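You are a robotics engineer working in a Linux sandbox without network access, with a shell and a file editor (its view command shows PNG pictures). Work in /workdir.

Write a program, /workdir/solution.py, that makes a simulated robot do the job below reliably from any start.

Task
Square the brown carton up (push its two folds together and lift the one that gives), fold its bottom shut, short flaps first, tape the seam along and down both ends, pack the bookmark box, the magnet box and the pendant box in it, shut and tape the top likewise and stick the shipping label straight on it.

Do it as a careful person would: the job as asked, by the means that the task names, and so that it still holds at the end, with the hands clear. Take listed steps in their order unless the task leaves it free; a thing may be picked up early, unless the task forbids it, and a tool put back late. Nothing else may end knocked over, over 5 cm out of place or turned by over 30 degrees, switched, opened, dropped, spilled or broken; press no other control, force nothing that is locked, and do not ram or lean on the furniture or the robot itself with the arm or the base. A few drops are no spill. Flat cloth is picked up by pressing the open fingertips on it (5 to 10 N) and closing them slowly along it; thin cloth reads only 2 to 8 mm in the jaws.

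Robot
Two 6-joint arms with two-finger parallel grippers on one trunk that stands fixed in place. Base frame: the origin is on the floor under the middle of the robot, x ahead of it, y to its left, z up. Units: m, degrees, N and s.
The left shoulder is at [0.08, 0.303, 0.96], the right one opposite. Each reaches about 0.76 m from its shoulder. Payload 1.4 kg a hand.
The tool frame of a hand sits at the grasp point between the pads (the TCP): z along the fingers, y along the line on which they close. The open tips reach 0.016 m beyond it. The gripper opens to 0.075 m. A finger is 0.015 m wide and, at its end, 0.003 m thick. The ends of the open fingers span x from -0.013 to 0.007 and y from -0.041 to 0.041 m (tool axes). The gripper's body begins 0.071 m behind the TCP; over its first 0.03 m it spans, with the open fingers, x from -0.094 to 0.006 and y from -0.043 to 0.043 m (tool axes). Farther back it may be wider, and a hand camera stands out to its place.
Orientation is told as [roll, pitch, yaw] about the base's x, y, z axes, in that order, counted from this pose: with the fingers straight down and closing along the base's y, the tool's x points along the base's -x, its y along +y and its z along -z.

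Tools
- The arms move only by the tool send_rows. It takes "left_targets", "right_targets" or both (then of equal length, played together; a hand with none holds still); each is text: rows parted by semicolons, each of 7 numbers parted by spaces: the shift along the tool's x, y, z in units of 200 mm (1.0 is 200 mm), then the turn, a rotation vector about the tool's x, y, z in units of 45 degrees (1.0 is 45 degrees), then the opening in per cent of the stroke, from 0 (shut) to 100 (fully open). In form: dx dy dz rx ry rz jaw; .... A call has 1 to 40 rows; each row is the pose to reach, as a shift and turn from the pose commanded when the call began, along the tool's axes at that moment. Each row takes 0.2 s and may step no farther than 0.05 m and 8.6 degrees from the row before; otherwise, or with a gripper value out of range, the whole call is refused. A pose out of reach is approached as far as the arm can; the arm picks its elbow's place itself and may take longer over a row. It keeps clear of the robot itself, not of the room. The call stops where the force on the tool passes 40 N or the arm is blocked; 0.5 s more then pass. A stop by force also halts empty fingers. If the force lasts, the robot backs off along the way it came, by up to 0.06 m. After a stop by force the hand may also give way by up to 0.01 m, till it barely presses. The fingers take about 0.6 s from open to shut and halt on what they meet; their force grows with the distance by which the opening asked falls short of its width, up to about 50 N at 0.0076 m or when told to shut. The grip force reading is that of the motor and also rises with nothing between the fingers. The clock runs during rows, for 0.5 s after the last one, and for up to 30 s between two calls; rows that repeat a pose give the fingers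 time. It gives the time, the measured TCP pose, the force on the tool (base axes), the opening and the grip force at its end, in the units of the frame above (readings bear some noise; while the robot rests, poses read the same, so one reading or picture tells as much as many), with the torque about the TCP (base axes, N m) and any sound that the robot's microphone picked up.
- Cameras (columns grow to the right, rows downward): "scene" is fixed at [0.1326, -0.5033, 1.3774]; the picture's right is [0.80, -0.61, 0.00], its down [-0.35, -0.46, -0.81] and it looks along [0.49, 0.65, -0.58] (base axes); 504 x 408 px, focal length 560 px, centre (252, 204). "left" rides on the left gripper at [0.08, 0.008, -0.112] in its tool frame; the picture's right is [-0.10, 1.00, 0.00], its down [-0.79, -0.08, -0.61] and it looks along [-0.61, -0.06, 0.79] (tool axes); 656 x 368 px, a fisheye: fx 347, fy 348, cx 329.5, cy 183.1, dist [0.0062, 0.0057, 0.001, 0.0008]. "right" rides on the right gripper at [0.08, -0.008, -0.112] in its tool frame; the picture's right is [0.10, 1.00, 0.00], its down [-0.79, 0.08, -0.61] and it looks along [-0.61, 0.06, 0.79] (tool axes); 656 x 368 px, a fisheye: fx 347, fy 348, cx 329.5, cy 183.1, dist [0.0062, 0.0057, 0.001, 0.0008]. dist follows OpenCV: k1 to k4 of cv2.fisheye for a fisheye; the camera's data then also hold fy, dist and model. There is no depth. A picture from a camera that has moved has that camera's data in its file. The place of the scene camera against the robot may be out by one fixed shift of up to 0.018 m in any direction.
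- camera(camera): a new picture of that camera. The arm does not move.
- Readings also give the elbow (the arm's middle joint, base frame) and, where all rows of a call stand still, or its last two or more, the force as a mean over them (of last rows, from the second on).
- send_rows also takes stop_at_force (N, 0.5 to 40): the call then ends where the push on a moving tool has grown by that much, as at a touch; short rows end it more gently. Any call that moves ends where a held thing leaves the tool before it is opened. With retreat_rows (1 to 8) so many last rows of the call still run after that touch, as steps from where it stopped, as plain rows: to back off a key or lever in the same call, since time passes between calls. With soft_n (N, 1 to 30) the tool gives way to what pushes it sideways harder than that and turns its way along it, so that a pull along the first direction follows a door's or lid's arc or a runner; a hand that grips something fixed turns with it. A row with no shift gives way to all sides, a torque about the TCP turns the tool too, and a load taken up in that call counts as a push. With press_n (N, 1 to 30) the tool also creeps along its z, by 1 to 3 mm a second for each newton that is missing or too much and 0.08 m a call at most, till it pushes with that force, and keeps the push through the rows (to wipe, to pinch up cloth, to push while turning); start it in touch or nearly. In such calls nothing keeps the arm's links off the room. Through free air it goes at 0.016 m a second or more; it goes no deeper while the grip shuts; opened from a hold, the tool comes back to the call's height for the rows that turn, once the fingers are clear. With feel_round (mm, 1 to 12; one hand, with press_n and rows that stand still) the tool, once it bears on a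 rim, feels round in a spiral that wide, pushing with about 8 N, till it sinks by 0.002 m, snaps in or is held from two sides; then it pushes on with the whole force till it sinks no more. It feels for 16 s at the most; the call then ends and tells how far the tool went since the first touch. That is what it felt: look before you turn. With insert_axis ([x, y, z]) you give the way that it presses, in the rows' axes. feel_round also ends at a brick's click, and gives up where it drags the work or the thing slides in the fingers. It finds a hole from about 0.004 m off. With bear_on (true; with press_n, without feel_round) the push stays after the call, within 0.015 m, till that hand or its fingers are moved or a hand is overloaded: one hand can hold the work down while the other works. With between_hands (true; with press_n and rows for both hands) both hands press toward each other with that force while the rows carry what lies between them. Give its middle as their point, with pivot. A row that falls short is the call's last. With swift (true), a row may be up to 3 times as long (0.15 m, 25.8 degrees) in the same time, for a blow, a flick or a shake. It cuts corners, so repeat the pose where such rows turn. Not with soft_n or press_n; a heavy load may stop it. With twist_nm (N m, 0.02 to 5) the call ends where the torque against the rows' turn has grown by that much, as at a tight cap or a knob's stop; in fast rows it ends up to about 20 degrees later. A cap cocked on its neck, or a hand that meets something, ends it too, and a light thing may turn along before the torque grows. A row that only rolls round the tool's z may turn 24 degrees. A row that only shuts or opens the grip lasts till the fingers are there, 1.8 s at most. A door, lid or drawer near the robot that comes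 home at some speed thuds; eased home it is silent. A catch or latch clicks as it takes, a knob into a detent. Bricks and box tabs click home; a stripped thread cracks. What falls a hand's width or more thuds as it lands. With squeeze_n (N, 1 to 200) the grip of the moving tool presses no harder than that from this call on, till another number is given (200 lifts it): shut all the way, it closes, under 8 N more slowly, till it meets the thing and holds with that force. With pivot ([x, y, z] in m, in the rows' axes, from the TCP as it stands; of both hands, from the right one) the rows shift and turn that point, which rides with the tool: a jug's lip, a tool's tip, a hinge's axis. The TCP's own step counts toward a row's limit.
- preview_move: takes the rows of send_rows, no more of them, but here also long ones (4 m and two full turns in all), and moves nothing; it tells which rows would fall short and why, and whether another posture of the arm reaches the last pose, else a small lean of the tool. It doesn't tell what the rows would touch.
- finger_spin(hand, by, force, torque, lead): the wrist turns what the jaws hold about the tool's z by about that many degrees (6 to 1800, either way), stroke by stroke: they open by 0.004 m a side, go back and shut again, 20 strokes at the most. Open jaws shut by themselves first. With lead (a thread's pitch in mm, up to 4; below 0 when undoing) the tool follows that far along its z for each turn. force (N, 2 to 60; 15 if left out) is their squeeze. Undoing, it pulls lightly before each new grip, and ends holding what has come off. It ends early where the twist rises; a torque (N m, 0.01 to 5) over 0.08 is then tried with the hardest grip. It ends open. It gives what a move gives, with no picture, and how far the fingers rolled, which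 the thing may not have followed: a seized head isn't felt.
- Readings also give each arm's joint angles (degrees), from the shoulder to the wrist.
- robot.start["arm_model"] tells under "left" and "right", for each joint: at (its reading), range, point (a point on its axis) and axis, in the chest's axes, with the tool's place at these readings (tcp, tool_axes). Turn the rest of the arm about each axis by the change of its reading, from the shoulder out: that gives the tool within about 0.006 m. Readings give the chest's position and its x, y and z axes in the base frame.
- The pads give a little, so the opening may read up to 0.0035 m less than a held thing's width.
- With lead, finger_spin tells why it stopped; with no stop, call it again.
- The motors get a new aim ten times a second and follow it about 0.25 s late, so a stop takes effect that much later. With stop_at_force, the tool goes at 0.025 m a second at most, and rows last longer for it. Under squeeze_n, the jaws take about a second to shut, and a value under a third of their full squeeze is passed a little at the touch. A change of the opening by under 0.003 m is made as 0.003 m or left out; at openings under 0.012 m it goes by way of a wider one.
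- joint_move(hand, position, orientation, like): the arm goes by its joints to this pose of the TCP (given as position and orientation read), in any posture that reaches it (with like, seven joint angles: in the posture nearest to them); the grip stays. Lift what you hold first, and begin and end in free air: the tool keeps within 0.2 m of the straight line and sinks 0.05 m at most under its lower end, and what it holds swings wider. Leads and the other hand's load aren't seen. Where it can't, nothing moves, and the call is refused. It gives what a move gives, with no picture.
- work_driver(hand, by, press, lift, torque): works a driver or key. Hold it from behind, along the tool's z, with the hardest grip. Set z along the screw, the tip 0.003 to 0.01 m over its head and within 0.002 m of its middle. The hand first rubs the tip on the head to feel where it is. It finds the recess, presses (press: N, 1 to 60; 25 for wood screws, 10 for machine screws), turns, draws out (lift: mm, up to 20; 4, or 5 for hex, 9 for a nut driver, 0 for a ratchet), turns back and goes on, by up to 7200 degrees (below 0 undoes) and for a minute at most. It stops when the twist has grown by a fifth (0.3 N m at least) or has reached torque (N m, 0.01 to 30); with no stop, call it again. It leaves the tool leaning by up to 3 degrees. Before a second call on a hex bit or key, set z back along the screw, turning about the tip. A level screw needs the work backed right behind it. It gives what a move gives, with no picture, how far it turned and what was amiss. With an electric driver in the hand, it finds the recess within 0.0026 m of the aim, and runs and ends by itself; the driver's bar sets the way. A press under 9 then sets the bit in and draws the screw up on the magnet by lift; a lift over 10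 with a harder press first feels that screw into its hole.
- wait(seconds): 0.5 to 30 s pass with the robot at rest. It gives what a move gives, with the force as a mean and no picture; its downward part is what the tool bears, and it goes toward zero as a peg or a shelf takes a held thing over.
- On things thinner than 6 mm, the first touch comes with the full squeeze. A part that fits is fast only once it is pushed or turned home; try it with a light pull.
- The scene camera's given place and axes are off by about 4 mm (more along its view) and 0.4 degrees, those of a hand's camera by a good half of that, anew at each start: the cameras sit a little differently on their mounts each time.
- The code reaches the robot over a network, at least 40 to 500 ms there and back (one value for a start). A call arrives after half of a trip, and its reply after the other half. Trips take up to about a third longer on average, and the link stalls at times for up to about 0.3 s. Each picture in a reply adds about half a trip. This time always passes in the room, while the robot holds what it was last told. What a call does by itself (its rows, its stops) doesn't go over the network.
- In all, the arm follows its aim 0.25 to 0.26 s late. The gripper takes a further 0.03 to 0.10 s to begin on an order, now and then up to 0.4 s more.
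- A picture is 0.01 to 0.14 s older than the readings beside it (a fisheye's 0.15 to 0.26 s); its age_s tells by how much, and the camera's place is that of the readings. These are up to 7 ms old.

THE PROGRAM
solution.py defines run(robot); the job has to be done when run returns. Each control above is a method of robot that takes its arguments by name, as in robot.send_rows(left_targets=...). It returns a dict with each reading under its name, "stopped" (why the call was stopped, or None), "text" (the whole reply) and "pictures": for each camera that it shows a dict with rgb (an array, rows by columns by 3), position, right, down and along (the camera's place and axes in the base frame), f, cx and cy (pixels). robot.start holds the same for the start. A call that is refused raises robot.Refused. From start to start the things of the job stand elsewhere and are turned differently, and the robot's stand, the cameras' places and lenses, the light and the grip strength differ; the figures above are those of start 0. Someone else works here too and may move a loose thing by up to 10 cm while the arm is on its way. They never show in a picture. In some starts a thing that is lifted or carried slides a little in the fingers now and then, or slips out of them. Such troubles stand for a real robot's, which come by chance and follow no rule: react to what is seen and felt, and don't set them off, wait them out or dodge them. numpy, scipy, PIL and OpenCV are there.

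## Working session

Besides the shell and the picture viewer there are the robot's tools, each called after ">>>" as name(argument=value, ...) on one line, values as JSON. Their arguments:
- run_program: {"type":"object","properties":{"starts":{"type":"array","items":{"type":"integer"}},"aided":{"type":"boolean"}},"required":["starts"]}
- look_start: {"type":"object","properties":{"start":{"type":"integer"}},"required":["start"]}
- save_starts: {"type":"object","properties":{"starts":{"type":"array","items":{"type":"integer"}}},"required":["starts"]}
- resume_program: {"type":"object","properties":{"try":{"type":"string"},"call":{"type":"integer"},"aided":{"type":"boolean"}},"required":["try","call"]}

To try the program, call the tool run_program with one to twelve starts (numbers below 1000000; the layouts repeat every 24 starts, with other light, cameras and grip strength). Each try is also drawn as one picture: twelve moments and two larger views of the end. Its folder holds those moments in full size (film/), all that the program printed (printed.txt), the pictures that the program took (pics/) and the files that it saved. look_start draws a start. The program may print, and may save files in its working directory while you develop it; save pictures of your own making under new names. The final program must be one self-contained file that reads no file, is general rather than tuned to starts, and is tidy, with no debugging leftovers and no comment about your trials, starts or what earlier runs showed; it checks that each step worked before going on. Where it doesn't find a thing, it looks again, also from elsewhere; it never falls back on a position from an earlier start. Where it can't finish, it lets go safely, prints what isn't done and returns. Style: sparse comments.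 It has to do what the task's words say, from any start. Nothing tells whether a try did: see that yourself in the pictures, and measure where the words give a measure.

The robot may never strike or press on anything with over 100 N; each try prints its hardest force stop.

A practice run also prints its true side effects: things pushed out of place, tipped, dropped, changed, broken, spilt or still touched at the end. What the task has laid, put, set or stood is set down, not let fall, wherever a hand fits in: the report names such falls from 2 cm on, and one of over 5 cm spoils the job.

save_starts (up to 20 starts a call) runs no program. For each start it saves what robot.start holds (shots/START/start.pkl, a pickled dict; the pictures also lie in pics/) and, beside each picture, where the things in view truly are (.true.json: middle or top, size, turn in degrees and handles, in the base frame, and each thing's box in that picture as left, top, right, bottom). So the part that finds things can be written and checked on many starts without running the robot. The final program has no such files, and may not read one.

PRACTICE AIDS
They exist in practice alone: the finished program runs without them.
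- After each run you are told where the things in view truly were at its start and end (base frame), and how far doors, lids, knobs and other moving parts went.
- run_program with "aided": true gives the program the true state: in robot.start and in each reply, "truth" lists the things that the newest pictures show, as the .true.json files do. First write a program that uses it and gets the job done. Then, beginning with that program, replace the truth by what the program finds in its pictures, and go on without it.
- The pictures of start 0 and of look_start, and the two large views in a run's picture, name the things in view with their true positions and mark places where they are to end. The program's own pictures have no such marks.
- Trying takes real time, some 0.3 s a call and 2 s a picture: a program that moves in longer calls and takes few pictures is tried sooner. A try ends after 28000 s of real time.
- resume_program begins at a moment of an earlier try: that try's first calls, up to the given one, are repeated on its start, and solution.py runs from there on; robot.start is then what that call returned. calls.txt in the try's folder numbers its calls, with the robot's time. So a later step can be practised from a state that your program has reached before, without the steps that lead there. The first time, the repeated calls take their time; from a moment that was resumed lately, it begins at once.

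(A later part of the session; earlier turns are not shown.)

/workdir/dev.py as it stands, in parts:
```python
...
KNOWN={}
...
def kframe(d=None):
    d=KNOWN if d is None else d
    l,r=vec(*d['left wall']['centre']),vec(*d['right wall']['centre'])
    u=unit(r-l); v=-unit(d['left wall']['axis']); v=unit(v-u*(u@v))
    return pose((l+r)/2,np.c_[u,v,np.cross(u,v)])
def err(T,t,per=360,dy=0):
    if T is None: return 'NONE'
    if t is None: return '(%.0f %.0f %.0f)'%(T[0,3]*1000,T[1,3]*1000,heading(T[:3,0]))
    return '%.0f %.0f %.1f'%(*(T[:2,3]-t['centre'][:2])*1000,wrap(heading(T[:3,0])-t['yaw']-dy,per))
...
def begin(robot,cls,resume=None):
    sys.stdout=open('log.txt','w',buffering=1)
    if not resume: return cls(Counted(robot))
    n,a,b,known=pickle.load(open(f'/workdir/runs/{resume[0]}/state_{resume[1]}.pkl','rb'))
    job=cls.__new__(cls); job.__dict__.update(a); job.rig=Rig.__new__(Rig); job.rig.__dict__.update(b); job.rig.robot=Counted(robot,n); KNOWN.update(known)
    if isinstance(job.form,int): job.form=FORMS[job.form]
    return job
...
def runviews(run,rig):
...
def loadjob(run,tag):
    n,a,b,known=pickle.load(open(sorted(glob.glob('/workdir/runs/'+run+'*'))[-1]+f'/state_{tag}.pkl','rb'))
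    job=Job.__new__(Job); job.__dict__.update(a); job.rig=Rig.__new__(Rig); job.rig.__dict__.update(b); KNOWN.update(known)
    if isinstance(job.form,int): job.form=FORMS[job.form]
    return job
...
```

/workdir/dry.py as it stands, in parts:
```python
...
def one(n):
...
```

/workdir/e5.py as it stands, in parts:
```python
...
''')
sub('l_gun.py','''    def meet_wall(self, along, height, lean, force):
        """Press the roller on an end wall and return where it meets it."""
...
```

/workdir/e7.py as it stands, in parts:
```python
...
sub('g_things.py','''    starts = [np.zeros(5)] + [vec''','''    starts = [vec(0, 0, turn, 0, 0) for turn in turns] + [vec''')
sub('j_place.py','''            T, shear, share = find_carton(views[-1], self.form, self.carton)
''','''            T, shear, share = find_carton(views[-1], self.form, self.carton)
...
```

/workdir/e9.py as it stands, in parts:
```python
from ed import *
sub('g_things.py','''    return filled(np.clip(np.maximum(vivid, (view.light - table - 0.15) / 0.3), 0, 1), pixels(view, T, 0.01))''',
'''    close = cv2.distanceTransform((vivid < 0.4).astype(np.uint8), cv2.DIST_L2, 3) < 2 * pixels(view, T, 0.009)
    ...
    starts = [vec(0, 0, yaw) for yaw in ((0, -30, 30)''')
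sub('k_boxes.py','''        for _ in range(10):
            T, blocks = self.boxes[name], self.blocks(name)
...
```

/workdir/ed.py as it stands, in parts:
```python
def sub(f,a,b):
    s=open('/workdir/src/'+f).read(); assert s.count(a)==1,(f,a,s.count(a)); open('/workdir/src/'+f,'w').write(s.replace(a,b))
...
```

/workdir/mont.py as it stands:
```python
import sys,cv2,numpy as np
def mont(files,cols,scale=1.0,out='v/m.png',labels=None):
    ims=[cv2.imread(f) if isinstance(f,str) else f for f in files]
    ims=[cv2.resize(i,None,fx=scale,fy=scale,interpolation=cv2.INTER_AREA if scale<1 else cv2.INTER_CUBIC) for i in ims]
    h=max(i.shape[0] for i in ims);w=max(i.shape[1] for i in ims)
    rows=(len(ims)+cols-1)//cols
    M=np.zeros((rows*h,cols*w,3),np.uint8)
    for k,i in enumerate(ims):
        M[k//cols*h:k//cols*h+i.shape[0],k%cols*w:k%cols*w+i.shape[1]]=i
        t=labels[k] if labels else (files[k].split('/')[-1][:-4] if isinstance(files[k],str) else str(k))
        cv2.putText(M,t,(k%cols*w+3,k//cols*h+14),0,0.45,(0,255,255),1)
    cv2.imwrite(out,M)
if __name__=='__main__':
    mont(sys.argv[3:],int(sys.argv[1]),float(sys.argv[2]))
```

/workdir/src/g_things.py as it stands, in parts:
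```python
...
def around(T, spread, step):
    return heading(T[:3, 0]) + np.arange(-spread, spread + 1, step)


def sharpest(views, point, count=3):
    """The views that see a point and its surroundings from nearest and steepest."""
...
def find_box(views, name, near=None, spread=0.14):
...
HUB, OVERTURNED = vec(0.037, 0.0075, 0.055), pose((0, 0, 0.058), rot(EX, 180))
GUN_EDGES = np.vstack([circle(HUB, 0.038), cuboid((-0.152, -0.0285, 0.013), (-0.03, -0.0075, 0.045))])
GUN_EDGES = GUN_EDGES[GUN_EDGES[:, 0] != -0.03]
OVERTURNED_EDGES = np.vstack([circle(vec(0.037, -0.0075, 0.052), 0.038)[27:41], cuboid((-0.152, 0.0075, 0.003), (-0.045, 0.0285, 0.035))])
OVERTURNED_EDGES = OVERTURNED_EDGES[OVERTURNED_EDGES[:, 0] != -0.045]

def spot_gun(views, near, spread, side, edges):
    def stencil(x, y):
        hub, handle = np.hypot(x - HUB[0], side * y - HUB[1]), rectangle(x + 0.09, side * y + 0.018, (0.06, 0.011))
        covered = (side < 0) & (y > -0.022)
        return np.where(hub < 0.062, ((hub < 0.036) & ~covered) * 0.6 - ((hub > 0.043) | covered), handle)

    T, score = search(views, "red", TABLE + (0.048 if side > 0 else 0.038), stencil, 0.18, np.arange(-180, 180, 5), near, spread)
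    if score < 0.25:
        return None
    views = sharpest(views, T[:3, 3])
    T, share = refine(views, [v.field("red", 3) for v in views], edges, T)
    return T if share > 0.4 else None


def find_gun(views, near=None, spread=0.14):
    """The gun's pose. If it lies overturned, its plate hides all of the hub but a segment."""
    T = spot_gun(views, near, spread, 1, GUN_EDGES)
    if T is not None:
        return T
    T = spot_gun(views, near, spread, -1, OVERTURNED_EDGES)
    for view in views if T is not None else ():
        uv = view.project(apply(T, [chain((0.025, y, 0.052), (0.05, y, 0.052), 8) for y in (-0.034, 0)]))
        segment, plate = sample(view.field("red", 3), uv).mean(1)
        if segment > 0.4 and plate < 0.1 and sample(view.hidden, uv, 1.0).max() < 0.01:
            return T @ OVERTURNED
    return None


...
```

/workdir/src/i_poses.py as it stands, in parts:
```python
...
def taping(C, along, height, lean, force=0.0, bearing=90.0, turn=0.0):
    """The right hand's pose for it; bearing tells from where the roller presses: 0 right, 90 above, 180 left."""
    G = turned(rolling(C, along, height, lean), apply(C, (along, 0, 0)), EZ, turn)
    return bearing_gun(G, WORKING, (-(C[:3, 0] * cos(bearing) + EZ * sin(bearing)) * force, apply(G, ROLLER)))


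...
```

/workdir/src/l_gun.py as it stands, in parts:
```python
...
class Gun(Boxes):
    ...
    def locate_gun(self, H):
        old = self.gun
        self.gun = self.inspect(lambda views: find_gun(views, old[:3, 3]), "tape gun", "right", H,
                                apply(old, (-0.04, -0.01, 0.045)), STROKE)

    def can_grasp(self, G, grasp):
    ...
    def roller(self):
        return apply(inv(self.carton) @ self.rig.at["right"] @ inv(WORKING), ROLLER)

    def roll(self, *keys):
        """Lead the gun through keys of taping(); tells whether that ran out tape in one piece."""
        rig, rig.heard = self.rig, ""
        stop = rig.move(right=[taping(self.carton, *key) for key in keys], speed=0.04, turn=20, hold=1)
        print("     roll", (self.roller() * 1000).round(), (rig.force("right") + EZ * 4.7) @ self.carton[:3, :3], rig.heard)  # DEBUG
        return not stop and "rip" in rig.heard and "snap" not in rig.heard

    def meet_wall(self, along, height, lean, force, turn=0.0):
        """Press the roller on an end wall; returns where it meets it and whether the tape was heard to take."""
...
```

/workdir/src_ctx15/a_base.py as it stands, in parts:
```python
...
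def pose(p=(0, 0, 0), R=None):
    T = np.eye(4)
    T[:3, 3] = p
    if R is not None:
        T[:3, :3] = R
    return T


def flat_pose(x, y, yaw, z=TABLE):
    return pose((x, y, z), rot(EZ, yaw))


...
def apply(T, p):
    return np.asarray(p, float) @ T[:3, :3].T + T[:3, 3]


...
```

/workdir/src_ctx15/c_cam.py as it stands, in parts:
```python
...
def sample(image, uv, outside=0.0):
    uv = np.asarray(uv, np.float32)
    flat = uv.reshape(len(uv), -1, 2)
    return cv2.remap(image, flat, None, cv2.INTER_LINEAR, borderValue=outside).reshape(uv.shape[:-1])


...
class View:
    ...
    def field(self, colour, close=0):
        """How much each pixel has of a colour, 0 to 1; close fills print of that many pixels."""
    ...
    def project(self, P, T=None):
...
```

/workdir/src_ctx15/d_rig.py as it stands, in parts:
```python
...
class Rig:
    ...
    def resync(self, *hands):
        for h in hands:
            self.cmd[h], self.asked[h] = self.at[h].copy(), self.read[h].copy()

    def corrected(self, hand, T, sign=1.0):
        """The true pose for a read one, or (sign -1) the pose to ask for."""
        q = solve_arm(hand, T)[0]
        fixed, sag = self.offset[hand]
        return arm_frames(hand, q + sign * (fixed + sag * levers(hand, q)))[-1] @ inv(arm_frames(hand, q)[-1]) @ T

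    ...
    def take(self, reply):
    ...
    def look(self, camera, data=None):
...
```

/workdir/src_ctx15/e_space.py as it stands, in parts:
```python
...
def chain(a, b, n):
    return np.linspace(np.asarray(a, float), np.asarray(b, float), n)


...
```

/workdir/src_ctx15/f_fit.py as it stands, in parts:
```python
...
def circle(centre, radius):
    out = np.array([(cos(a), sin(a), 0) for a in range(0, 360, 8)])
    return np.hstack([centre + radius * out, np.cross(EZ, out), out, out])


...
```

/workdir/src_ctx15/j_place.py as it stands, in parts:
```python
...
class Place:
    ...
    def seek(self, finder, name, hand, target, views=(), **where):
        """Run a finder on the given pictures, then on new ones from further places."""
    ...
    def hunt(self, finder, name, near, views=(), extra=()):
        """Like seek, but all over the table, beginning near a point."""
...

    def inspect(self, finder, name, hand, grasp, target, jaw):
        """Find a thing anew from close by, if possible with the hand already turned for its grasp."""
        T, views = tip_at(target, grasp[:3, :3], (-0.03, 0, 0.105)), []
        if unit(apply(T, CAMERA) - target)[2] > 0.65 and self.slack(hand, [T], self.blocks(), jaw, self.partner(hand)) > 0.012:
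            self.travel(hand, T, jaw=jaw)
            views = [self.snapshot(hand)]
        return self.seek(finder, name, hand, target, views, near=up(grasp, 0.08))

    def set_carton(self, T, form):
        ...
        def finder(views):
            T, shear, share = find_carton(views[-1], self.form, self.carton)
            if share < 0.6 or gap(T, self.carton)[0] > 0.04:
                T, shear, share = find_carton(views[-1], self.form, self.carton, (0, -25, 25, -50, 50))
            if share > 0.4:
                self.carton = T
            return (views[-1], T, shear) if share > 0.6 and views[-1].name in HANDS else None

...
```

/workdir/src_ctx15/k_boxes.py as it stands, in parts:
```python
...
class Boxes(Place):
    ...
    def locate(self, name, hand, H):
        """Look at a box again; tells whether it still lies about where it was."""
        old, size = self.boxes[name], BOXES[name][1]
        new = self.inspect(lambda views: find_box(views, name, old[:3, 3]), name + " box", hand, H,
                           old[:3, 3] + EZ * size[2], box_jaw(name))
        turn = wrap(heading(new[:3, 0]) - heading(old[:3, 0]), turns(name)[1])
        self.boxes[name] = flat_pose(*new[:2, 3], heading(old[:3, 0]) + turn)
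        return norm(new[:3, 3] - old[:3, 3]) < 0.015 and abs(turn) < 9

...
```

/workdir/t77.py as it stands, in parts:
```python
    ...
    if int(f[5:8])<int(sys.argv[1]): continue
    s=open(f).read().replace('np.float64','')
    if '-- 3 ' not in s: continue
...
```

```bash
cd /workdir && cut -c1-420 runs/084_start48/log.txt | head -50; ls runs/084_start48/pics/*.png | tail -12; P=runs/084_start48/pics; python3 mont.py 3 1 $(ls $P/*.png | tail -8 | head -6)
```

```text
     roll [131.  21.  78.] [ 0.225 -0.692  1.   ] 
     roll [120.  21.  79.] [ 5.671 -1.901  1.6  ] 
0 0.11956267916608435 False
{'name': 'red tape gun', 'centre': [0.446, -0.298, 0.961], 'size': [0.307, 0.125, 0.058], 'yaw': -5.0, 'tilt': 101, 'foot_top_z': [0.805, 1.118], 'handles': [[0.429, -0.28, 1.053]]} (457 -303 -2) [[ 0.095 -0.036 -0.995  0.457]
 [-0.004 -0.999  0.036 -0.303]
 [-0.996  0.    -0.095  0.963]
 [ 0.     0.     0.     1.   ]]
     roll [132.  23.  87.] [-0.375 -0.714  1.8  ] 
     roll [120.  21.  88.] [ 5.518 -0.405 -0.7  ] 
0.008 0.11956515671166834 False
{'name': 'red tape gun', 'centre': [0.445, -0.298, 0.97], 'size': [0.307, 0.125, 0.058], 'yaw': -4.0, 'tilt': 101, 'foot_top_z': [0.813, 1.126], 'handles': [[0.428, -0.28, 1.061]]} (457 -303 -1) [[ 0.098 -0.029 -0.995  0.457]
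 [-0.002 -1.     0.029 -0.303]
 [-0.995 -0.001 -0.098  0.972]
 [ 0.     0.     0.     1.   ]]
     roll [133.  22.  94.] [-0.246  1.292 -2.3  ] 
     roll [119.  21.  97.] [ 6.217 -0.381  0.1  ] 
0.016 0.11932906013452783 False
{'name': 'red tape gun', 'centre': [0.444, -0.299, 0.978], 'size': [0.307, 0.125, 0.058], 'yaw': -2.0, 'tilt': 101, 'foot_top_z': [0.822, 1.134], 'handles': [[0.427, -0.281, 1.069]]} (456 -304 3) [[ 0.1   -0.032 -0.994  0.456]
 [ 0.005 -0.999  0.033 -0.304]
 [-0.995 -0.008 -0.1    0.98 ]
 [ 0.     0.     0.     1.   ]]
     roll [132.  22. 105.] [-1.031  0.864 -0.4  ] 
     roll [ 84.  20. 117.] [ 0.763 -1.774  1.9  ] 
     roll [ 39.  18. 117.] [ 1.755 -1.539  0.2  ] 
     roll [ -9.  19. 118.] [ 1.028 -0.764  1.2  ] 
0.024 -0.009333120965332786 False
{'name': 'red tape gun', 'centre': [0.448, -0.184, 0.993], 'size': [0.307, 0.125, 0.058], 'yaw': 31.0, 'tilt': 103, 'foot_top_z': [0.831, 1.156], 'handles': [[0.426, -0.18, 1.086]]} (460 -191 47) [[ 0.123  0.065 -0.99   0.46 ]
 [ 0.133 -0.99  -0.049 -0.191]
 [-0.983 -0.126 -0.13   0.995]
 [ 0.     0.     0.     1.   ]]
     roll [133.  23. 115.] [-0.078  2.199  0.4  ] 
     roll [ 82.  16. 119.] [1.192 0.242 0.2  ] 
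     roll [ 39.  16. 123.] [ 0.242 -1.192  0.7  ] 
     roll [ -8.  19. 127.] [ 2.237 -1.022  1.4  ] 
0.032 -0.0076894522641195034 False
{'name': 'red tape gun', 'centre': [0.448, -0.186, 1.002], 'size': [0.307, 0.125, 0.058], 'yaw': 30.0, 'tilt': 103, 'foot_top_z': [0.84, 1.165], 'handles': [[0.426, -0.18, 1.095]]} (460 -192 46) [[ 0.124  0.062 -0.99   0.46 ]
 [ 0.13  -0.99  -0.045 -0.192]
 [-0.984 -0.123 -0.131  1.004]
 [ 0.     0.     0.     1.   ]]
runs/084_start48/pics/580_right.png
runs/084_start48/pics/581_scene.png
runs/084_start48/pics/582_left.png
runs/084_start48/pics/585_scene.png
runs/084_start48/pics/588_scene.png
runs/084_start48/pics/591_scene.png
runs/084_start48/pics/596_scene.png
runs/084_start48/pics/601_scene.png
```

View /workdir/v/m.png

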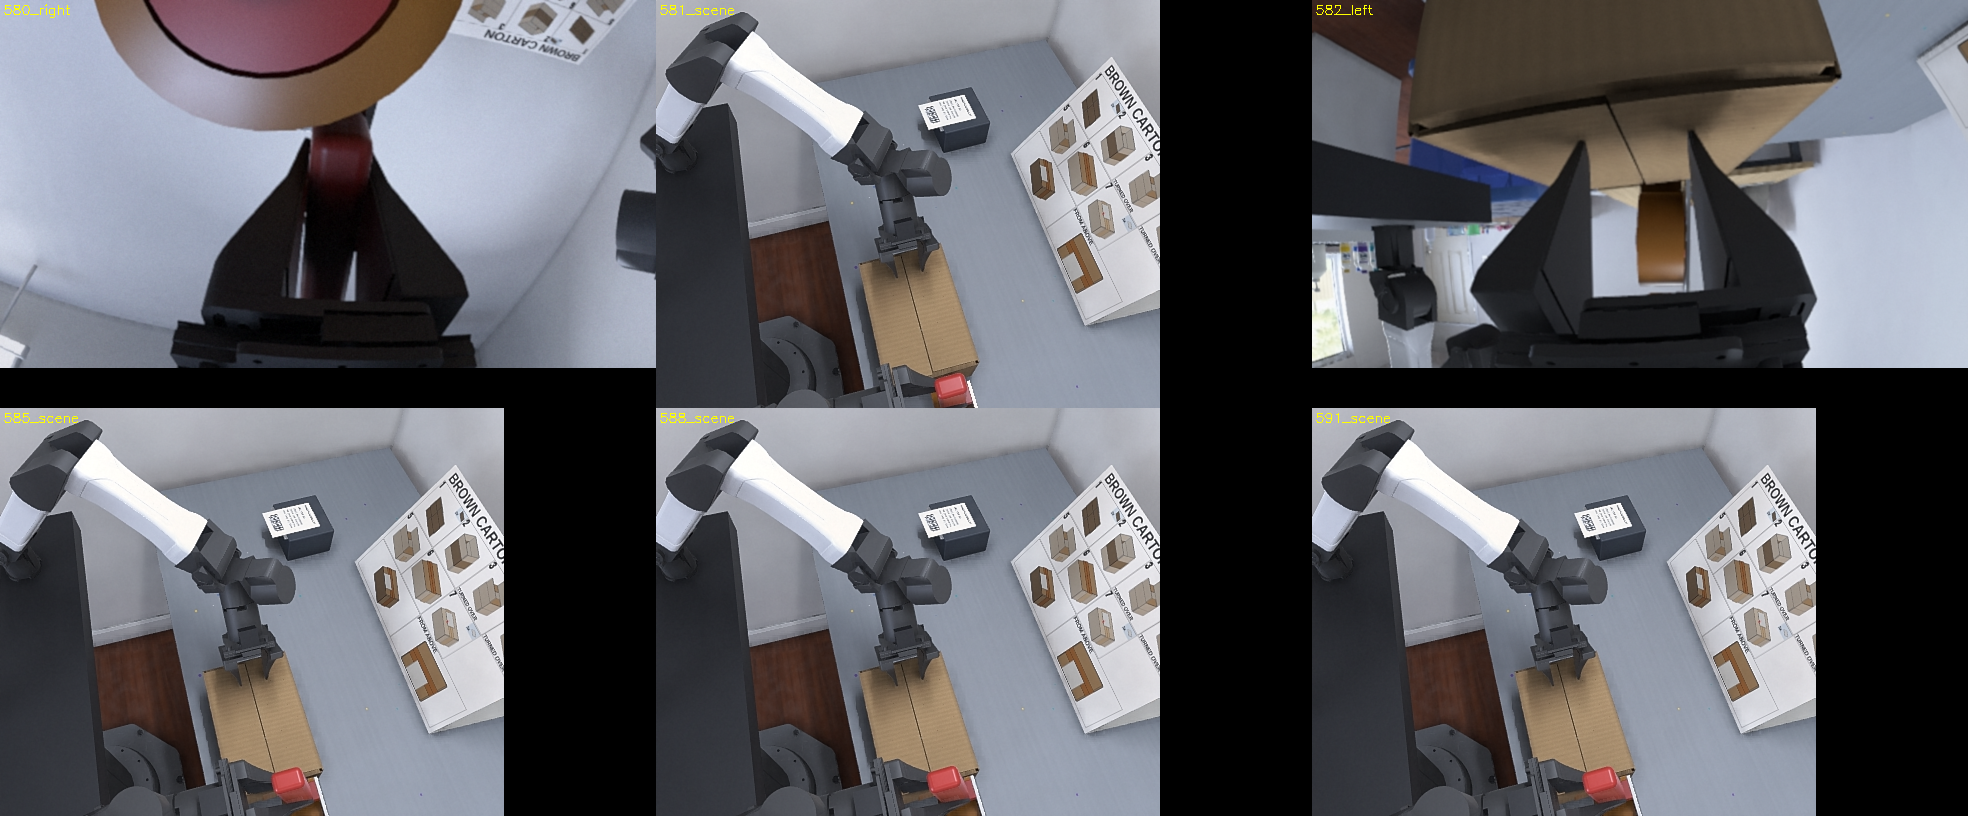

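```bash
cd /workdir && sed -n '/^-- 5 /,/^-- 6/p' runs/083_start48/log.txt | grep "roll\|heard" | sed 's/np.float64//g; s/  */ /g' | cut -c1-150 ; cat > t81.py <<'E'
import glob,re
for f in sorted(glob.glob('runs/0[678]*/log.txt')):
    L=open(f).read().splitlines(); step=None; out=[]
    for i,l in enumerate(L):
        if l.startswith('-- '): step=l.split()[1]
        if 'steadying' in l:
            n=0; first=None
            for m in L[i+1:]:
                if 'taped' in m: res=m.split()[1]; break
                if 'roll [' in m:
                    n+=1
                    if first is None and 'rip' in m: first=n
            else: res='?'
            out.append(f'{step}:{first}:{res[0]}')
    if out: print(f[5:16],' '.join(out),end=' | ')
E
python3 t81.py
```

```text
 roll [133. 1. 131.] [0.883 0.265 1.3 ] 
 roll [117. 2. 131.] [ 6.379 -2.244 0.6 ] rip
 roll [117. 2. 131.] [ 5.643 -0.392 0.2 ] 
 !#251 {'heard': 'rip, rip'}
 roll [ 90. -8. 187.] [ 1.155 -0.718 2.9 ] rip, rip
 !#252 {'heard': 'rip, rip'}
 roll [ 20. -3. 184.] [ 1.547 -0.589 10.9 ] rip, rip
 !#255 {'heard': 'rip, rip, rip, rip'}
 !#256 {'heard': 'rip, rip, rip'}
 roll [-91. 1. 187.] [ 2.653 -2.013 6.3 ] rip, rip, rip, riprip, rip, rip
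 roll [-121. -4. 169.] [-2.6 -0.089 1.7 ] 
 roll [-117. -5. 164.] [-2.805 -1.407 0.8 ] rip
 roll [-115. -3. 164.] [-8.45 0.389 -1.8 ] 
 roll [-115. -3. 133.] [-1.801 -1.434 3.2 ] rip
 roll [-129. -2. 138.] [ 4.776 -2.26 1.5 ] 
 !#266 {'heard': 'snap'}
 roll [-53. 1. 287.] [-0.983 -0.272 1.5 ] snap
060_start1/ 5:2:F 5:2:F 5:2:F | 061_start1/ 5:3:T 5:None:F | 062_start2/ 5:2:T | 062_start3/ 5:2:T | 063_start12 5:2:T | 063_start2/ 5:None:? | 063_start3/ 5:2:F 5:2:T | 063_start6/ 5:3:T | 064_start19 5:2:? | 064_start25 5:2:T 11:2:F | 064_start30 5:3:T 11:2:F 11:3:F 11:2:T | 064_start36 5:2:T 11:None:F 11:2:F | 064_start37 5:None:F 5:None:F 5:None:F 5:None:F | 065_start26 5:2:T | 065_start27 5:2:T 11:2:T | 065_start28 5:2:T 11:2:T | 065_start31 5:2:T 11:2:T | 065_start32 5:2:T 11:2:T | 065_start33 5:2:T 11:2:T | 065_start35 5:3:F 5:2:T 11:2:T 11:2:T | 065_start37 5:2:T 11:2:T | 065_start38 5:2:T 11:2:T | 068_start26 5:2:T 11:2:T | 068_start27 5:2:T 11:2:T | 068_start32 5:2:T 11:3:T 11:3:T 11:3:T 11:None:F | 068_start34 5:2:T 11:2:F 11:2:T | 068_start40 5:2:T 11:2:T | 068_start41 5:2:T 11:2:T | 068_start43 5:2:T | 068_start44 5:None:F 5:None:F 5:None:F 5:None:F | 068_start45 5:2:T | 068_start47 5:2:T 11:2:T | 072_start27 5:2:T 11:2:T | 072_start29 5:2:T 11:2:F 11:2:F | 072_start30 5:2:T 11:2:T | 072_start35 5:2:T 11:2:T | 072_start36 5:2:T 5:2:T 11:2:T 11:2:T | 072_start43 5:2:T | 072_start44 5:2:T 11:2:T | 072_start45 5:2:T 11:2:T | 083_start32 5:2:T 11:None:F 11:5:T | 083_start39 5:2:T | 083_start43 5:2:T 11:2:T | 083_start48 5:2:T 11:None:F 11:5:F 11:2:T | 083_start52 5:2:T 11:2:F | 083_start53 5:2:T 11:2:F | 083_start58 5:2:T 11:2:T | 
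```

```bash
cd /workdir && for r in 083_start32 083_start52 083_start53; do echo $r; sed -n '/^-- 11 /,/^-- 12/p' runs/$r/log.txt | grep "roll\|taped\|SLIP\|gun " | sed 's/np.float64//g; s/  */ /g; s/ carton.*gun/gun/' | cut -c1-80 ; done; for r in 068_start44 064_start37; do echo $r; sed -n '/^-- 5 /,/^-- 6/p' runs/$r/log.txt | grep "roll\|taped\|SLIP\|gun " | sed 's/np.float64//g; s/  */ /g; s/ carton.*gun/gun/' | cut -c1-80 | head -7; done
```

```text
083_start32
 roll [132. -1. 56.] [0.173 0.412 2.1 ] 
 roll [115. 1. 58.] [ 5.766 -2.326 0.9 ] 
 roll [114. 1. 58.] [ 5.806 -1.421 2.2 ] 
 roll [135. 0. 55.] [-0.487 -1.736 0.7 ] 
 roll [116. -0. 56.] [ 3.99 -1.24 1.4 ] 
 roll [115. 1. 57.] [ 5.594 0.269 -0.9 ] 
 roll [133. 1. 56.] [0.499 0.033 2.9 ] 
 roll [115. 3. 59.] [ 5.486 -2.645 1.4 ] 
 roll [114. 3. 58.] [ 6.291 -2.692 1.7 ] 
 roll [135. 1. 56.] [-0.513 -1.337 1.2 ] 
 roll [113. 1. 58.] [ 5.734 -0.323 0.5 ] 
 roll [113. 3. 57.] [5.755 0.881 2.8 ] 
 roll [133. 1. 56.] [-0.66 -2.148 1.6 ] 
 roll [116. -0. 58.] [ 5.188 -1.161 1.6 ] 
 roll [116. 1. 58.] [ 5.861 0.787 -1.3 ] 
 roll [131. 1. 56.] [ 0.624 -1.863 2.1 ] 
 roll [114. 3. 60.] [ 6.318 -1.588 1.5 ] 
 roll [114. 3. 59.] [ 6.286 0.414 -0.6 ] 
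 roll [140. 2. 209.] [-0.286 -0.219 -0.8 ] 
 taped False kb=90 kt=53 fb=90 ft=53 lb=90 lt=89 lW=88 rb=90 rt=89
 roll [132. -0. 56.] [ 0.718 -0.255 2.8 ] 
 roll [116. 2. 58.] [ 5.329 -1.867 2.1 ] 
 roll [116. 3. 58.] [ 7.35 -2.14 2.1 ] 
 roll [134. 1. 57.] [-0.173 -2.015 0.8 ] 
 roll [117. 1. 57.] [ 6.083 -1.118 1.7 ] rip
 roll [116. 2. 57.] [4.703 0.097 1. ] 
 roll [ 92. -12. 110.] [ 1.049 -0.735 1.4 ] rip
 roll [ 23. -7. 108.] [ 1.042 -0.635 8.3 ] rip, rip, rip
 roll [-93. -0. 109.] [ 3.344 -0.59 5.4 ] rip, rip, rip, riprip, rip
 roll [-122. -4. 92.] [0.786 0.25 2.1 ] 
 roll [-119. -3. 86.] [-1.128 -1.174 -0.3 ] rip
 roll [-115. -3. 52.] [-7.405 1.435 -0.7 ] rip
 roll [-134. -1. 55.] [ 3.968 -0.951 2.1 ] 
 roll [-51. 2. 213.] [-2.316 1.757 1.9 ] snap
 taped True kb=90 kt=90 fb=90 ft=90 lb=90 lt=90 lW=88 rb=90 rt=90
gun 18 29 3.0
-- 12 putting the tape gun back 22:50:58
083_start52
 roll [132. 2. 53.] [0.895 0.411 1.5 ] 
 roll [119. 2. 55.] [ 5.792 0.669 -1.1 ] rip
 roll [ 89. -6. 114.] [ 0.611 -0.893 4. ] rip, rip
 roll [ 19. -0. 111.] [ 1.902 -0.177 9.9 ] rip, rip
 roll [-89. 0. 117.] [ 2.301 -0.072 8.3 ] rip, rip, riprip, rip
 roll [-123. -0. 92.] [-1.298 -0.216 0.8 ] rip
 roll [-121. -1. 88.] [-5.596 -0.367 1.7 ] rip
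 roll [-121. 0. 53.] [-0.977 -1.912 2.3 ] rip, snap, rip
 roll [-137. 1. 50.] [ 4.509 -0.746 3.4 ] 
 roll [-53. 2. 210.] [-0.006 0.5 0.4 ] snap
 taped False kb=90 kt=90 fb=90 ft=90 lb=90 lt=90 lW=89 rb=90 rt=90
gun -12 -4 -1.0
-- 12 putting the tape gun back 22:50:54
083_start53
 roll [132. 2. 57.] [ 0.301 -0.199 2.8 ] 
 roll [126. 4. 56.] [ 6.601 -0.279 0.3 ] rip
 roll [126. 4. 57.] [4.4 0.114 0.9 ] 
 roll [ 90. -7. 114.] [ 0.305 -1.499 2.5 ] rip
 roll [ 17. -3. 111.] [ 3.102 -0.49 9.9 ] rip, rip, rip
 roll [-88. 1. 123.] [ 1.7 -0.095 8.2 ] rip, rip, riprip, rip
 roll [-123. -2. 94.] [-1.502 0.495 1.8 ] rip
 roll [-122. -0. 89.] [-8.703 0.873 -0.5 ] rip
 roll [-122. 0. 56.] [-2.197 -1.007 2.9 ] rip, snap, rip
 roll [-137. -1. 58.] [ 2.101 -0.193 1.3 ] 
 roll [-53. 4. 213.] [-1.704 1.395 1.2 ] snap
 taped False kb=90 kt=90 fb=90 ft=90 lb=90 lt=90 lW=89 rb=90 rt=90
gun -5 3 1.0
-- 12 putting the tape gun back 22:49:57
068_start44
 roll [133. 1. 129.] [0.2 0.1 1.9] 
 roll [117. 1. 129.] [ 6.2 -0.209 1.6 ] 
 roll [116. 1. 129.] [ 5.996 -2.709 0.8 ] 
 roll [105. -9. 183.] [ 2.6 -0.204 -0.8 ] 
 roll [126. 3. 284.] [-0.002 -1.4 -1.5 ] 
 taped False kb=24 fb=51 lb=87 lW=91 rb=88
 roll [133. 1. 129.] [0.301 0.096 2. ] 
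064_start37
 roll [133. 2. 124.] [ 0.5 -0.301 2.5 ] 
 roll [ 90. -2. 128.] [ 0.399 -0.6 -0.6 ] 
 roll [ 58. 0. 130.] [ 0.298 -2.2 1.4 ] 
 roll [ 25. -0. 133.] [ 1.199 -0.601 0. ] 
 roll [ 96. -11. 181.] [ 0.599 -0.801 1.1 ] 
 roll [113. 3. 285.] [ 0.599 -1.101 -1.3 ] 
 taped False kb=26 fb=12 lb=86 lW=88 rb=88
```

```bash
cd /workdir && cat >> dev.py <<'E'
def true_roller(job):
    job.rig.look('scene'); g=KNOWN['red tape gun']; c,h=vec(*g['centre']),vec(*g['handles'][0])
    K=kframe(); mid=K[:3,3]; C=job.carton
    G=job.rig.at['right']@inv(WORKING); mine=math.degrees(math.acos(G[2,2]))
    lat=(c-mid)@C[:3,1]+0.14*sin(g['tilt']-90)
    return 'true lat %.0f (mine %.0f) tilt %d (mine %.1f) handle lat %.0f (mine %.0f) low %.0f'%(lat*1000,job.roller()[1]*1000,g['tilt'],mine,(h-mid)@C[:3,1]*1000,apply(inv(C)@G,(-0.086,-0.018,0.029))[1]*1000,(g['foot_top_z'][0]-TABLE)*1000)
E
cat > solution.py <<'E'
import sys; sys.path.insert(0,'/workdir')
from dev import *
def run(robot):
    job=begin(robot,Job,('083_start48','10')); rig=job.rig
    rig.take(robot.start); rig.resync(*HANDS); rig.jaw={'left':0.044,'right':0.0}; rig.held['right']=0.0218
    deck=SHUT.height; C=job.carton
    rig.cmd['right']=taping(C,END+0.012,deck-TAIL,0,0,0,0); rig.asked['right']=rig.corrected('right',rig.cmd['right'],-1)
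    for dy in (0,-0.003,-0.006,-0.009,-0.012,-0.016,-0.02,-0.025):
        job.carton=C@pose((0,dy,0))
        job.roll((END + 0.012, deck - TAIL, 0, 0, 0, 0))
        wall,good=job.meet_wall(END, deck - TAIL, 0, 6, 0)
        print(dy,wall,good,true_roller(job)); rig.look('left')
        if good: break
E
```

```text
(no output)
```

>>> resume_program(try="083_start48", call=527, aided=true)

```text
start 48: the program ran to its end; ended at 932 s after 12 calls; force stops 0; side effects: order back top is still touched; order front top is still touched; order gun is still touched; picture: runs/085_start48/film.png
truly, at the start (base frame, m): brown carton middle [0.449, 0.169, 0.742], turned -68.0 degrees; bookmark box middle [0.506, 0.342, 0.751], turned -5.0 degrees; brown carton inside top [0.408, 0.152, 0.818], turned -68.0 degrees; magnet box middle [0.456, 0.446, 0.755], turned 106.0 degrees; pendant box middle [0.677, 0.143, 0.757], turned -54.0 degrees; shipping label middle [0.638, 0.317, 0.815], turned -88.0 degrees; brown carton back bottom flap middle [0.424, -0.004, 0.751], turned to 0.0 degrees (shut 90.0, open 0.0); brown carton front bottom flap middle [0.367, 0.135, 0.742], turned to 0.0 degrees (shut 90.0, open 0.0); brown carton left bottom flap middle [0.357, 0.169, 0.748], turned to 0.0 degrees (shut 90.0, open 0.0); brown carton left wall middle [0.436, 0.201, 0.748], turned to 2.0 degrees (shut 90.0, open 0.0); brown carton back wall middle [0.506, 0.03, 0.751], turned to 178.0 degrees (shut 90.0, open 0.0); brown carton left top flap middle [0.514, 0.234, 0.748], turned to 0.0 degrees (shut 90.0, open 0.0); brown carton front top flap middle [0.531, 0.203, 0.742], turned to 0.0 degrees (shut 90.0, open 0.0); brown carton back top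 flap middle [0.588, 0.064, 0.751], turned to 0.0 degrees (shut 90.0, open 0.0); label feeder middle [0.664, 0.318, 0.777], turned -88.0 degrees
truly, at the end (base frame, m): brown carton middle [0.513, -0.124, 0.792], turned -91.0 degrees; pendant box middle [0.425, -0.114, 0.794], turned 91.0 degrees; shipping label middle [0.638, 0.317, 0.815], turned -88.0 degrees; brown carton left top flap middle [0.438, -0.05, 0.839], turned to 90.0 degrees (shut 90.0, open 0.0); red tape gun middle [0.432, -0.299, 0.939], turned -6.0 degrees; brown carton left wall middle [0.438, -0.012, 0.792], turned to 88.5 degrees (shut 90.0, open 0.0); brown carton front top flap middle [0.475, -0.123, 0.844], turned to 89.2 degrees (shut 90.0, open 0.0); brown carton back top flap middle [0.398, -0.125, 0.843], turned to 90.3 degrees (shut 90.0, open 0.0); brown carton left bottom flap middle [0.438, -0.05, 0.745], turned to 89.8 degrees (shut 90.0, open 0.0); brown carton back wall middle [0.359, -0.124, 0.792], turned to 91.5 degrees (shut 90.0, open 0.0); brown carton right top flap middle [0.434, -0.198, 0.839], turned to 90.0 degrees (shut 90.0, open 0.0); brown carton right wall middle [0.434, -0.236, 0.792], turned to 88.5 degrees (shut 90.0, open 0.0); leaflet middle [0.854, -0.003, 0.873], turned -93.0 degrees; label feeder middle [0.664, 0.318, 0.777], turned -88.0 degrees
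truly, parts that move: brown carton back bottom flap turns from 90 (shut) to 0 (open) degrees: 0 at the start, 0 to 0 on the way, 0 at the end; brown carton front bottom flap turns from 90 (shut) to 0 (open) degrees: 0 at the start, 0 to 0 on the way, 0 at the end; brown carton left bottom flap turns from 90 (shut) to 0 (open) degrees: 0 at the start, 0 to 89.8 on the way, 89.8 at the end; brown carton left wall turns from 90 (shut) to 0 (open) degrees: 2 at the start, 2 to 88.5 on the way, 88.5 at the end; brown carton back wall turns from 90 (shut) to 0 (open) degrees: 178 at the start, 91.5 to 178 on the way, 91.5 at the end; brown carton left top flap turns from 90 (shut) to 0 (open) degrees: 0 at the start, 0 to 90 on the way, 90 at the end; brown carton front top flap turns from 90 (shut) to 0 (open) degrees: 0 at the start, 0 to 89.2 on the way, 89.2 at the end; brown carton back top flap turns from 90 (shut) to 0 (open) degrees: 0 at the start, 0 to 90.3 on the way, 90.3 at the end
```

```bash
cd /workdir && cut -c1-220 runs/085_start48/log.txt | head -50
```

```text
     roll [132.   0.  56.] [-0.542  1.182  0.7  ] 
     roll [121.   2.  57.] [ 7.21  -0.145  2.6  ] 
0 0.1205231615188157 False true lat 24 (mine 2) tilt 96 (mine 90.4) handle lat -0 (mine 0) low 43
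     roll [131.   3.  56.] [-0.257 -1.21   3.5  ] 
     roll [120.   3.  58.] [ 7.119 -3.251  2.7  ] 
-0.003 0.12025290537486072 False true lat 21 (mine 3) tilt 96 (mine 90.7) handle lat -4 (mine -0) low 43
     roll [133.   2.  55.] [-0.924  0.668  1.3  ] 
     roll [120.   2.  58.] [ 5.265  1.087 -1.3  ] rip
-0.006 0.1202801697551627 True true lat 17 (mine 2) tilt 96 (mine 90.7) handle lat -7 (mine -1) low 43
```

```bash
cd /workdir && cp -r src src_ctx16
cat ed.py; python3 - <<'E'
from ed import *
sub('g_things.py','''def spot_gun(views, near, spread, side, edges):''','''GUN_RED = (circle(HUB, 0.026)[:, :3], chain((-0.145, -0.018, 0.045), (-0.035, -0.018, 0.045), 45))


def spot_gun(views, near, yaws, side, edges):''')
sub('g_things.py','''stencil, 0.18, np.arange(-180, 180, 5), near, spread)''','''stencil, 0.18, yaws, None if near is None else near[:3, 3], 0.14)''')
sub('g_things.py','''def find_gun(views, near=None, spread=0.14):
    """The gun's pose. If it lies overturned, its plate hides all of the hub but a segment."""
    T = spot_gun(views, near, spread, 1, GUN_EDGES)
    if T is not None:
        return T
    T = spot_gun(views, near, spread, -1, OVERTURNED_EDGES)
''','''def red_share(views, points):
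    return np.max([sample(v.field("red", 3) * (1 - v.hidden), v.project(points)) for v in views], 0).mean()


def find_gun(views, near=None):
    """The gun's pose; its handle alone only confirms a known one. Overturned, its plate hides all of the hub but a segment."""
    all_round = np.arange(-180, 180, 5)
    for yaws in [all_round] if near is None else [around(near, 15, 5), all_round]:
        T = spot_gun(views, near, yaws, 1, GUN_EDGES)
        if T is not None:
            hub, handle = (red_share(sharpest(views, T[:3, 3]), apply(T, part)) for part in GUN_RED)
            if handle > 0.5 and (hub > 0.2 or near is not None and gap(T, near)[0] < 0.025):
                return T
    T = spot_gun(views, near, all_round, -1, OVERTURNED_EDGES)
''')
sub('l_gun.py','''        old = self.gun
        self.gun = self.inspect(lambda views: find_gun(views, old[:3, 3]), "tape gun", "right", H,
                                apply(old, (-0.04, -0.01, 0.045)), STROKE)
''','''        self.gun = self.inspect(find_gun, self.gun, "tape gun", "right", H, apply(self.gun, (-0.04, -0.01, 0.045)), STROKE,
                                apply(self.gun, np.vstack(GUN_RED)))
''')
sub('j_place.py','''    def inspect(self, finder, name, hand, grasp, target, jaw):''','''    def inspect(self, finder, old, name, hand, grasp, target, jaw, show=None):''')
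sub('j_place.py','''        return self.seek(finder, name, hand, target, views, near=up(grasp, 0.08))
''','''        try:
            return self.seek(lambda views: finder(views, old), name, hand, target, views, near=up(grasp, 0.08), show=show)
        except Failed:
            return self.hunt(finder, name, target)
''')
sub('k_boxes.py','''        new = self.inspect(lambda views: find_box(views, name, old[:3, 3]), name + " box", hand, H,''','''        new = self.inspect(lambda views, near=None: find_box(views, name, near), old[:3, 3], name + " box", hand, H,''')
E
grep -n "find_gun\|spot_gun" src/*.py dry.py | grep -v "^src/g_"
cat > t80.py <<'E'
from dev import *
import sys
for run in sys.argv[1:]:
    job=loadjob(run,1); rig=job.rig; prior=job.gun_home; out=[]
    for name,v in runviews(run,rig):
        if v.name!='right' or int(name.split('_')[0])<45: continue
        if v.T[1,3]>-0.28 or v.T[2,3]>1.1: continue
        old=spot_gun([v],flat_pose(0.5,-0.45,0),np.arange(-180,180,5),1,GUN_EDGES)
        T=find_gun([v],prior)
        if T is None: T=find_gun([v],job.gun_turned)
        if T is None and old is None: continue
        if T is not None: prior=T
        a,b=err(old,None),err(T,None)
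        out.append(name[:3]+(a if a==b else a+'->'+b))
    print(run,' '.join(out))
E
timeout 570 python3 t80.py 083_start52 083_start48 2>&1 | tail -50
```

```text
def sub(f,a,b):
    s=open('/workdir/src/'+f).read(); assert s.count(a)==1,(f,a,s.count(a)); open('/workdir/src/'+f,'w').write(s.replace(a,b))
def cut(f,a,b,new):
    s=open('/workdir/src/'+f).read(); i=s.index(a); j=s.index(b,i) if b else len(s); open('/workdir/src/'+f,'w').write(s[:i]+new+s[j:])
src/j_place.py:251:        self.gun = self.hunt(find_gun, "tape gun", right, views, clutter)
src/l_gun.py:26:        self.gun = self.inspect(find_gun, self.gun, "tape gun", "right", H, apply(self.gun, (-0.04, -0.01, 0.045)), STROKE,
src/m_job.py:482:            self.gun = self.hunt(find_gun, "tape gun", below)
083_start52 084(572 -398 20)->(575 -398 20) 087(589 -400 17)->(595 -398 17) 097(581 -400 18)->NONE 110(513 -503 39)->(517 -500 39) 200(514 -503 40) 210(513 -504 40) 266(512 -505 39)->(513 -505 39) 408(503 -452 -34)->NONE 444(503 -451 -33)->NONE 489(568 -442 -153)->NONE 541(516 -498 40) 592(513 -499 40) 603(527 -414 20)->NONE 609(575 -394 20) 620(518 -419 20)->NONE 627(573 -396 20) 638(518 -419 20)->NONE 641(408 -494 -160)->NONE 644(573 -395 17)
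083_start48 080(624 -370 4) 083(625 -371 4)->(624 -371 4) 097(565 -371 60) 174(564 -365 62) 184(560 -366 59)->(560 -367 59) 197(562 -369 59)->(561 -369 59) 253(561 -367 59)->(561 -366 59) 260(566 -366 61)->NONE 306(559 -371 60)->(558 -371 61) 351(557 -370 62) 447(556 -372 62)->(557 -372 62) 486(557 -372 62) 536(557 -372 62) 540(588 -374 105)->NONE 543(559 -375 63) 586(567 -364 62) 595(570 -365 63)->NONE 644(596 -303 60)->(596 -303 61) 676(595 -304 61) 679(545 -477 -119)->NONE 682(596 -307 61)->(599 -304 61) 688(597 -304 62) 695NONE->(594 -305 64) 702(598 -304 62) 705(587 -317 65)->(593 -305 65) 711(597 -305 62) 717NONE->(593 -305 64) 723(598 -304 62) 726NONE->(592 -303 65) 732(597 -305 62) 740(600 -305 61)->NONE 746NONE->(594 -307 61) 749(595 -305 62) 760(567 -368 60)->(568 -366 60) 808(563 -372 61)->(562 -374 61) 819(629 -369 5)->NONE
```

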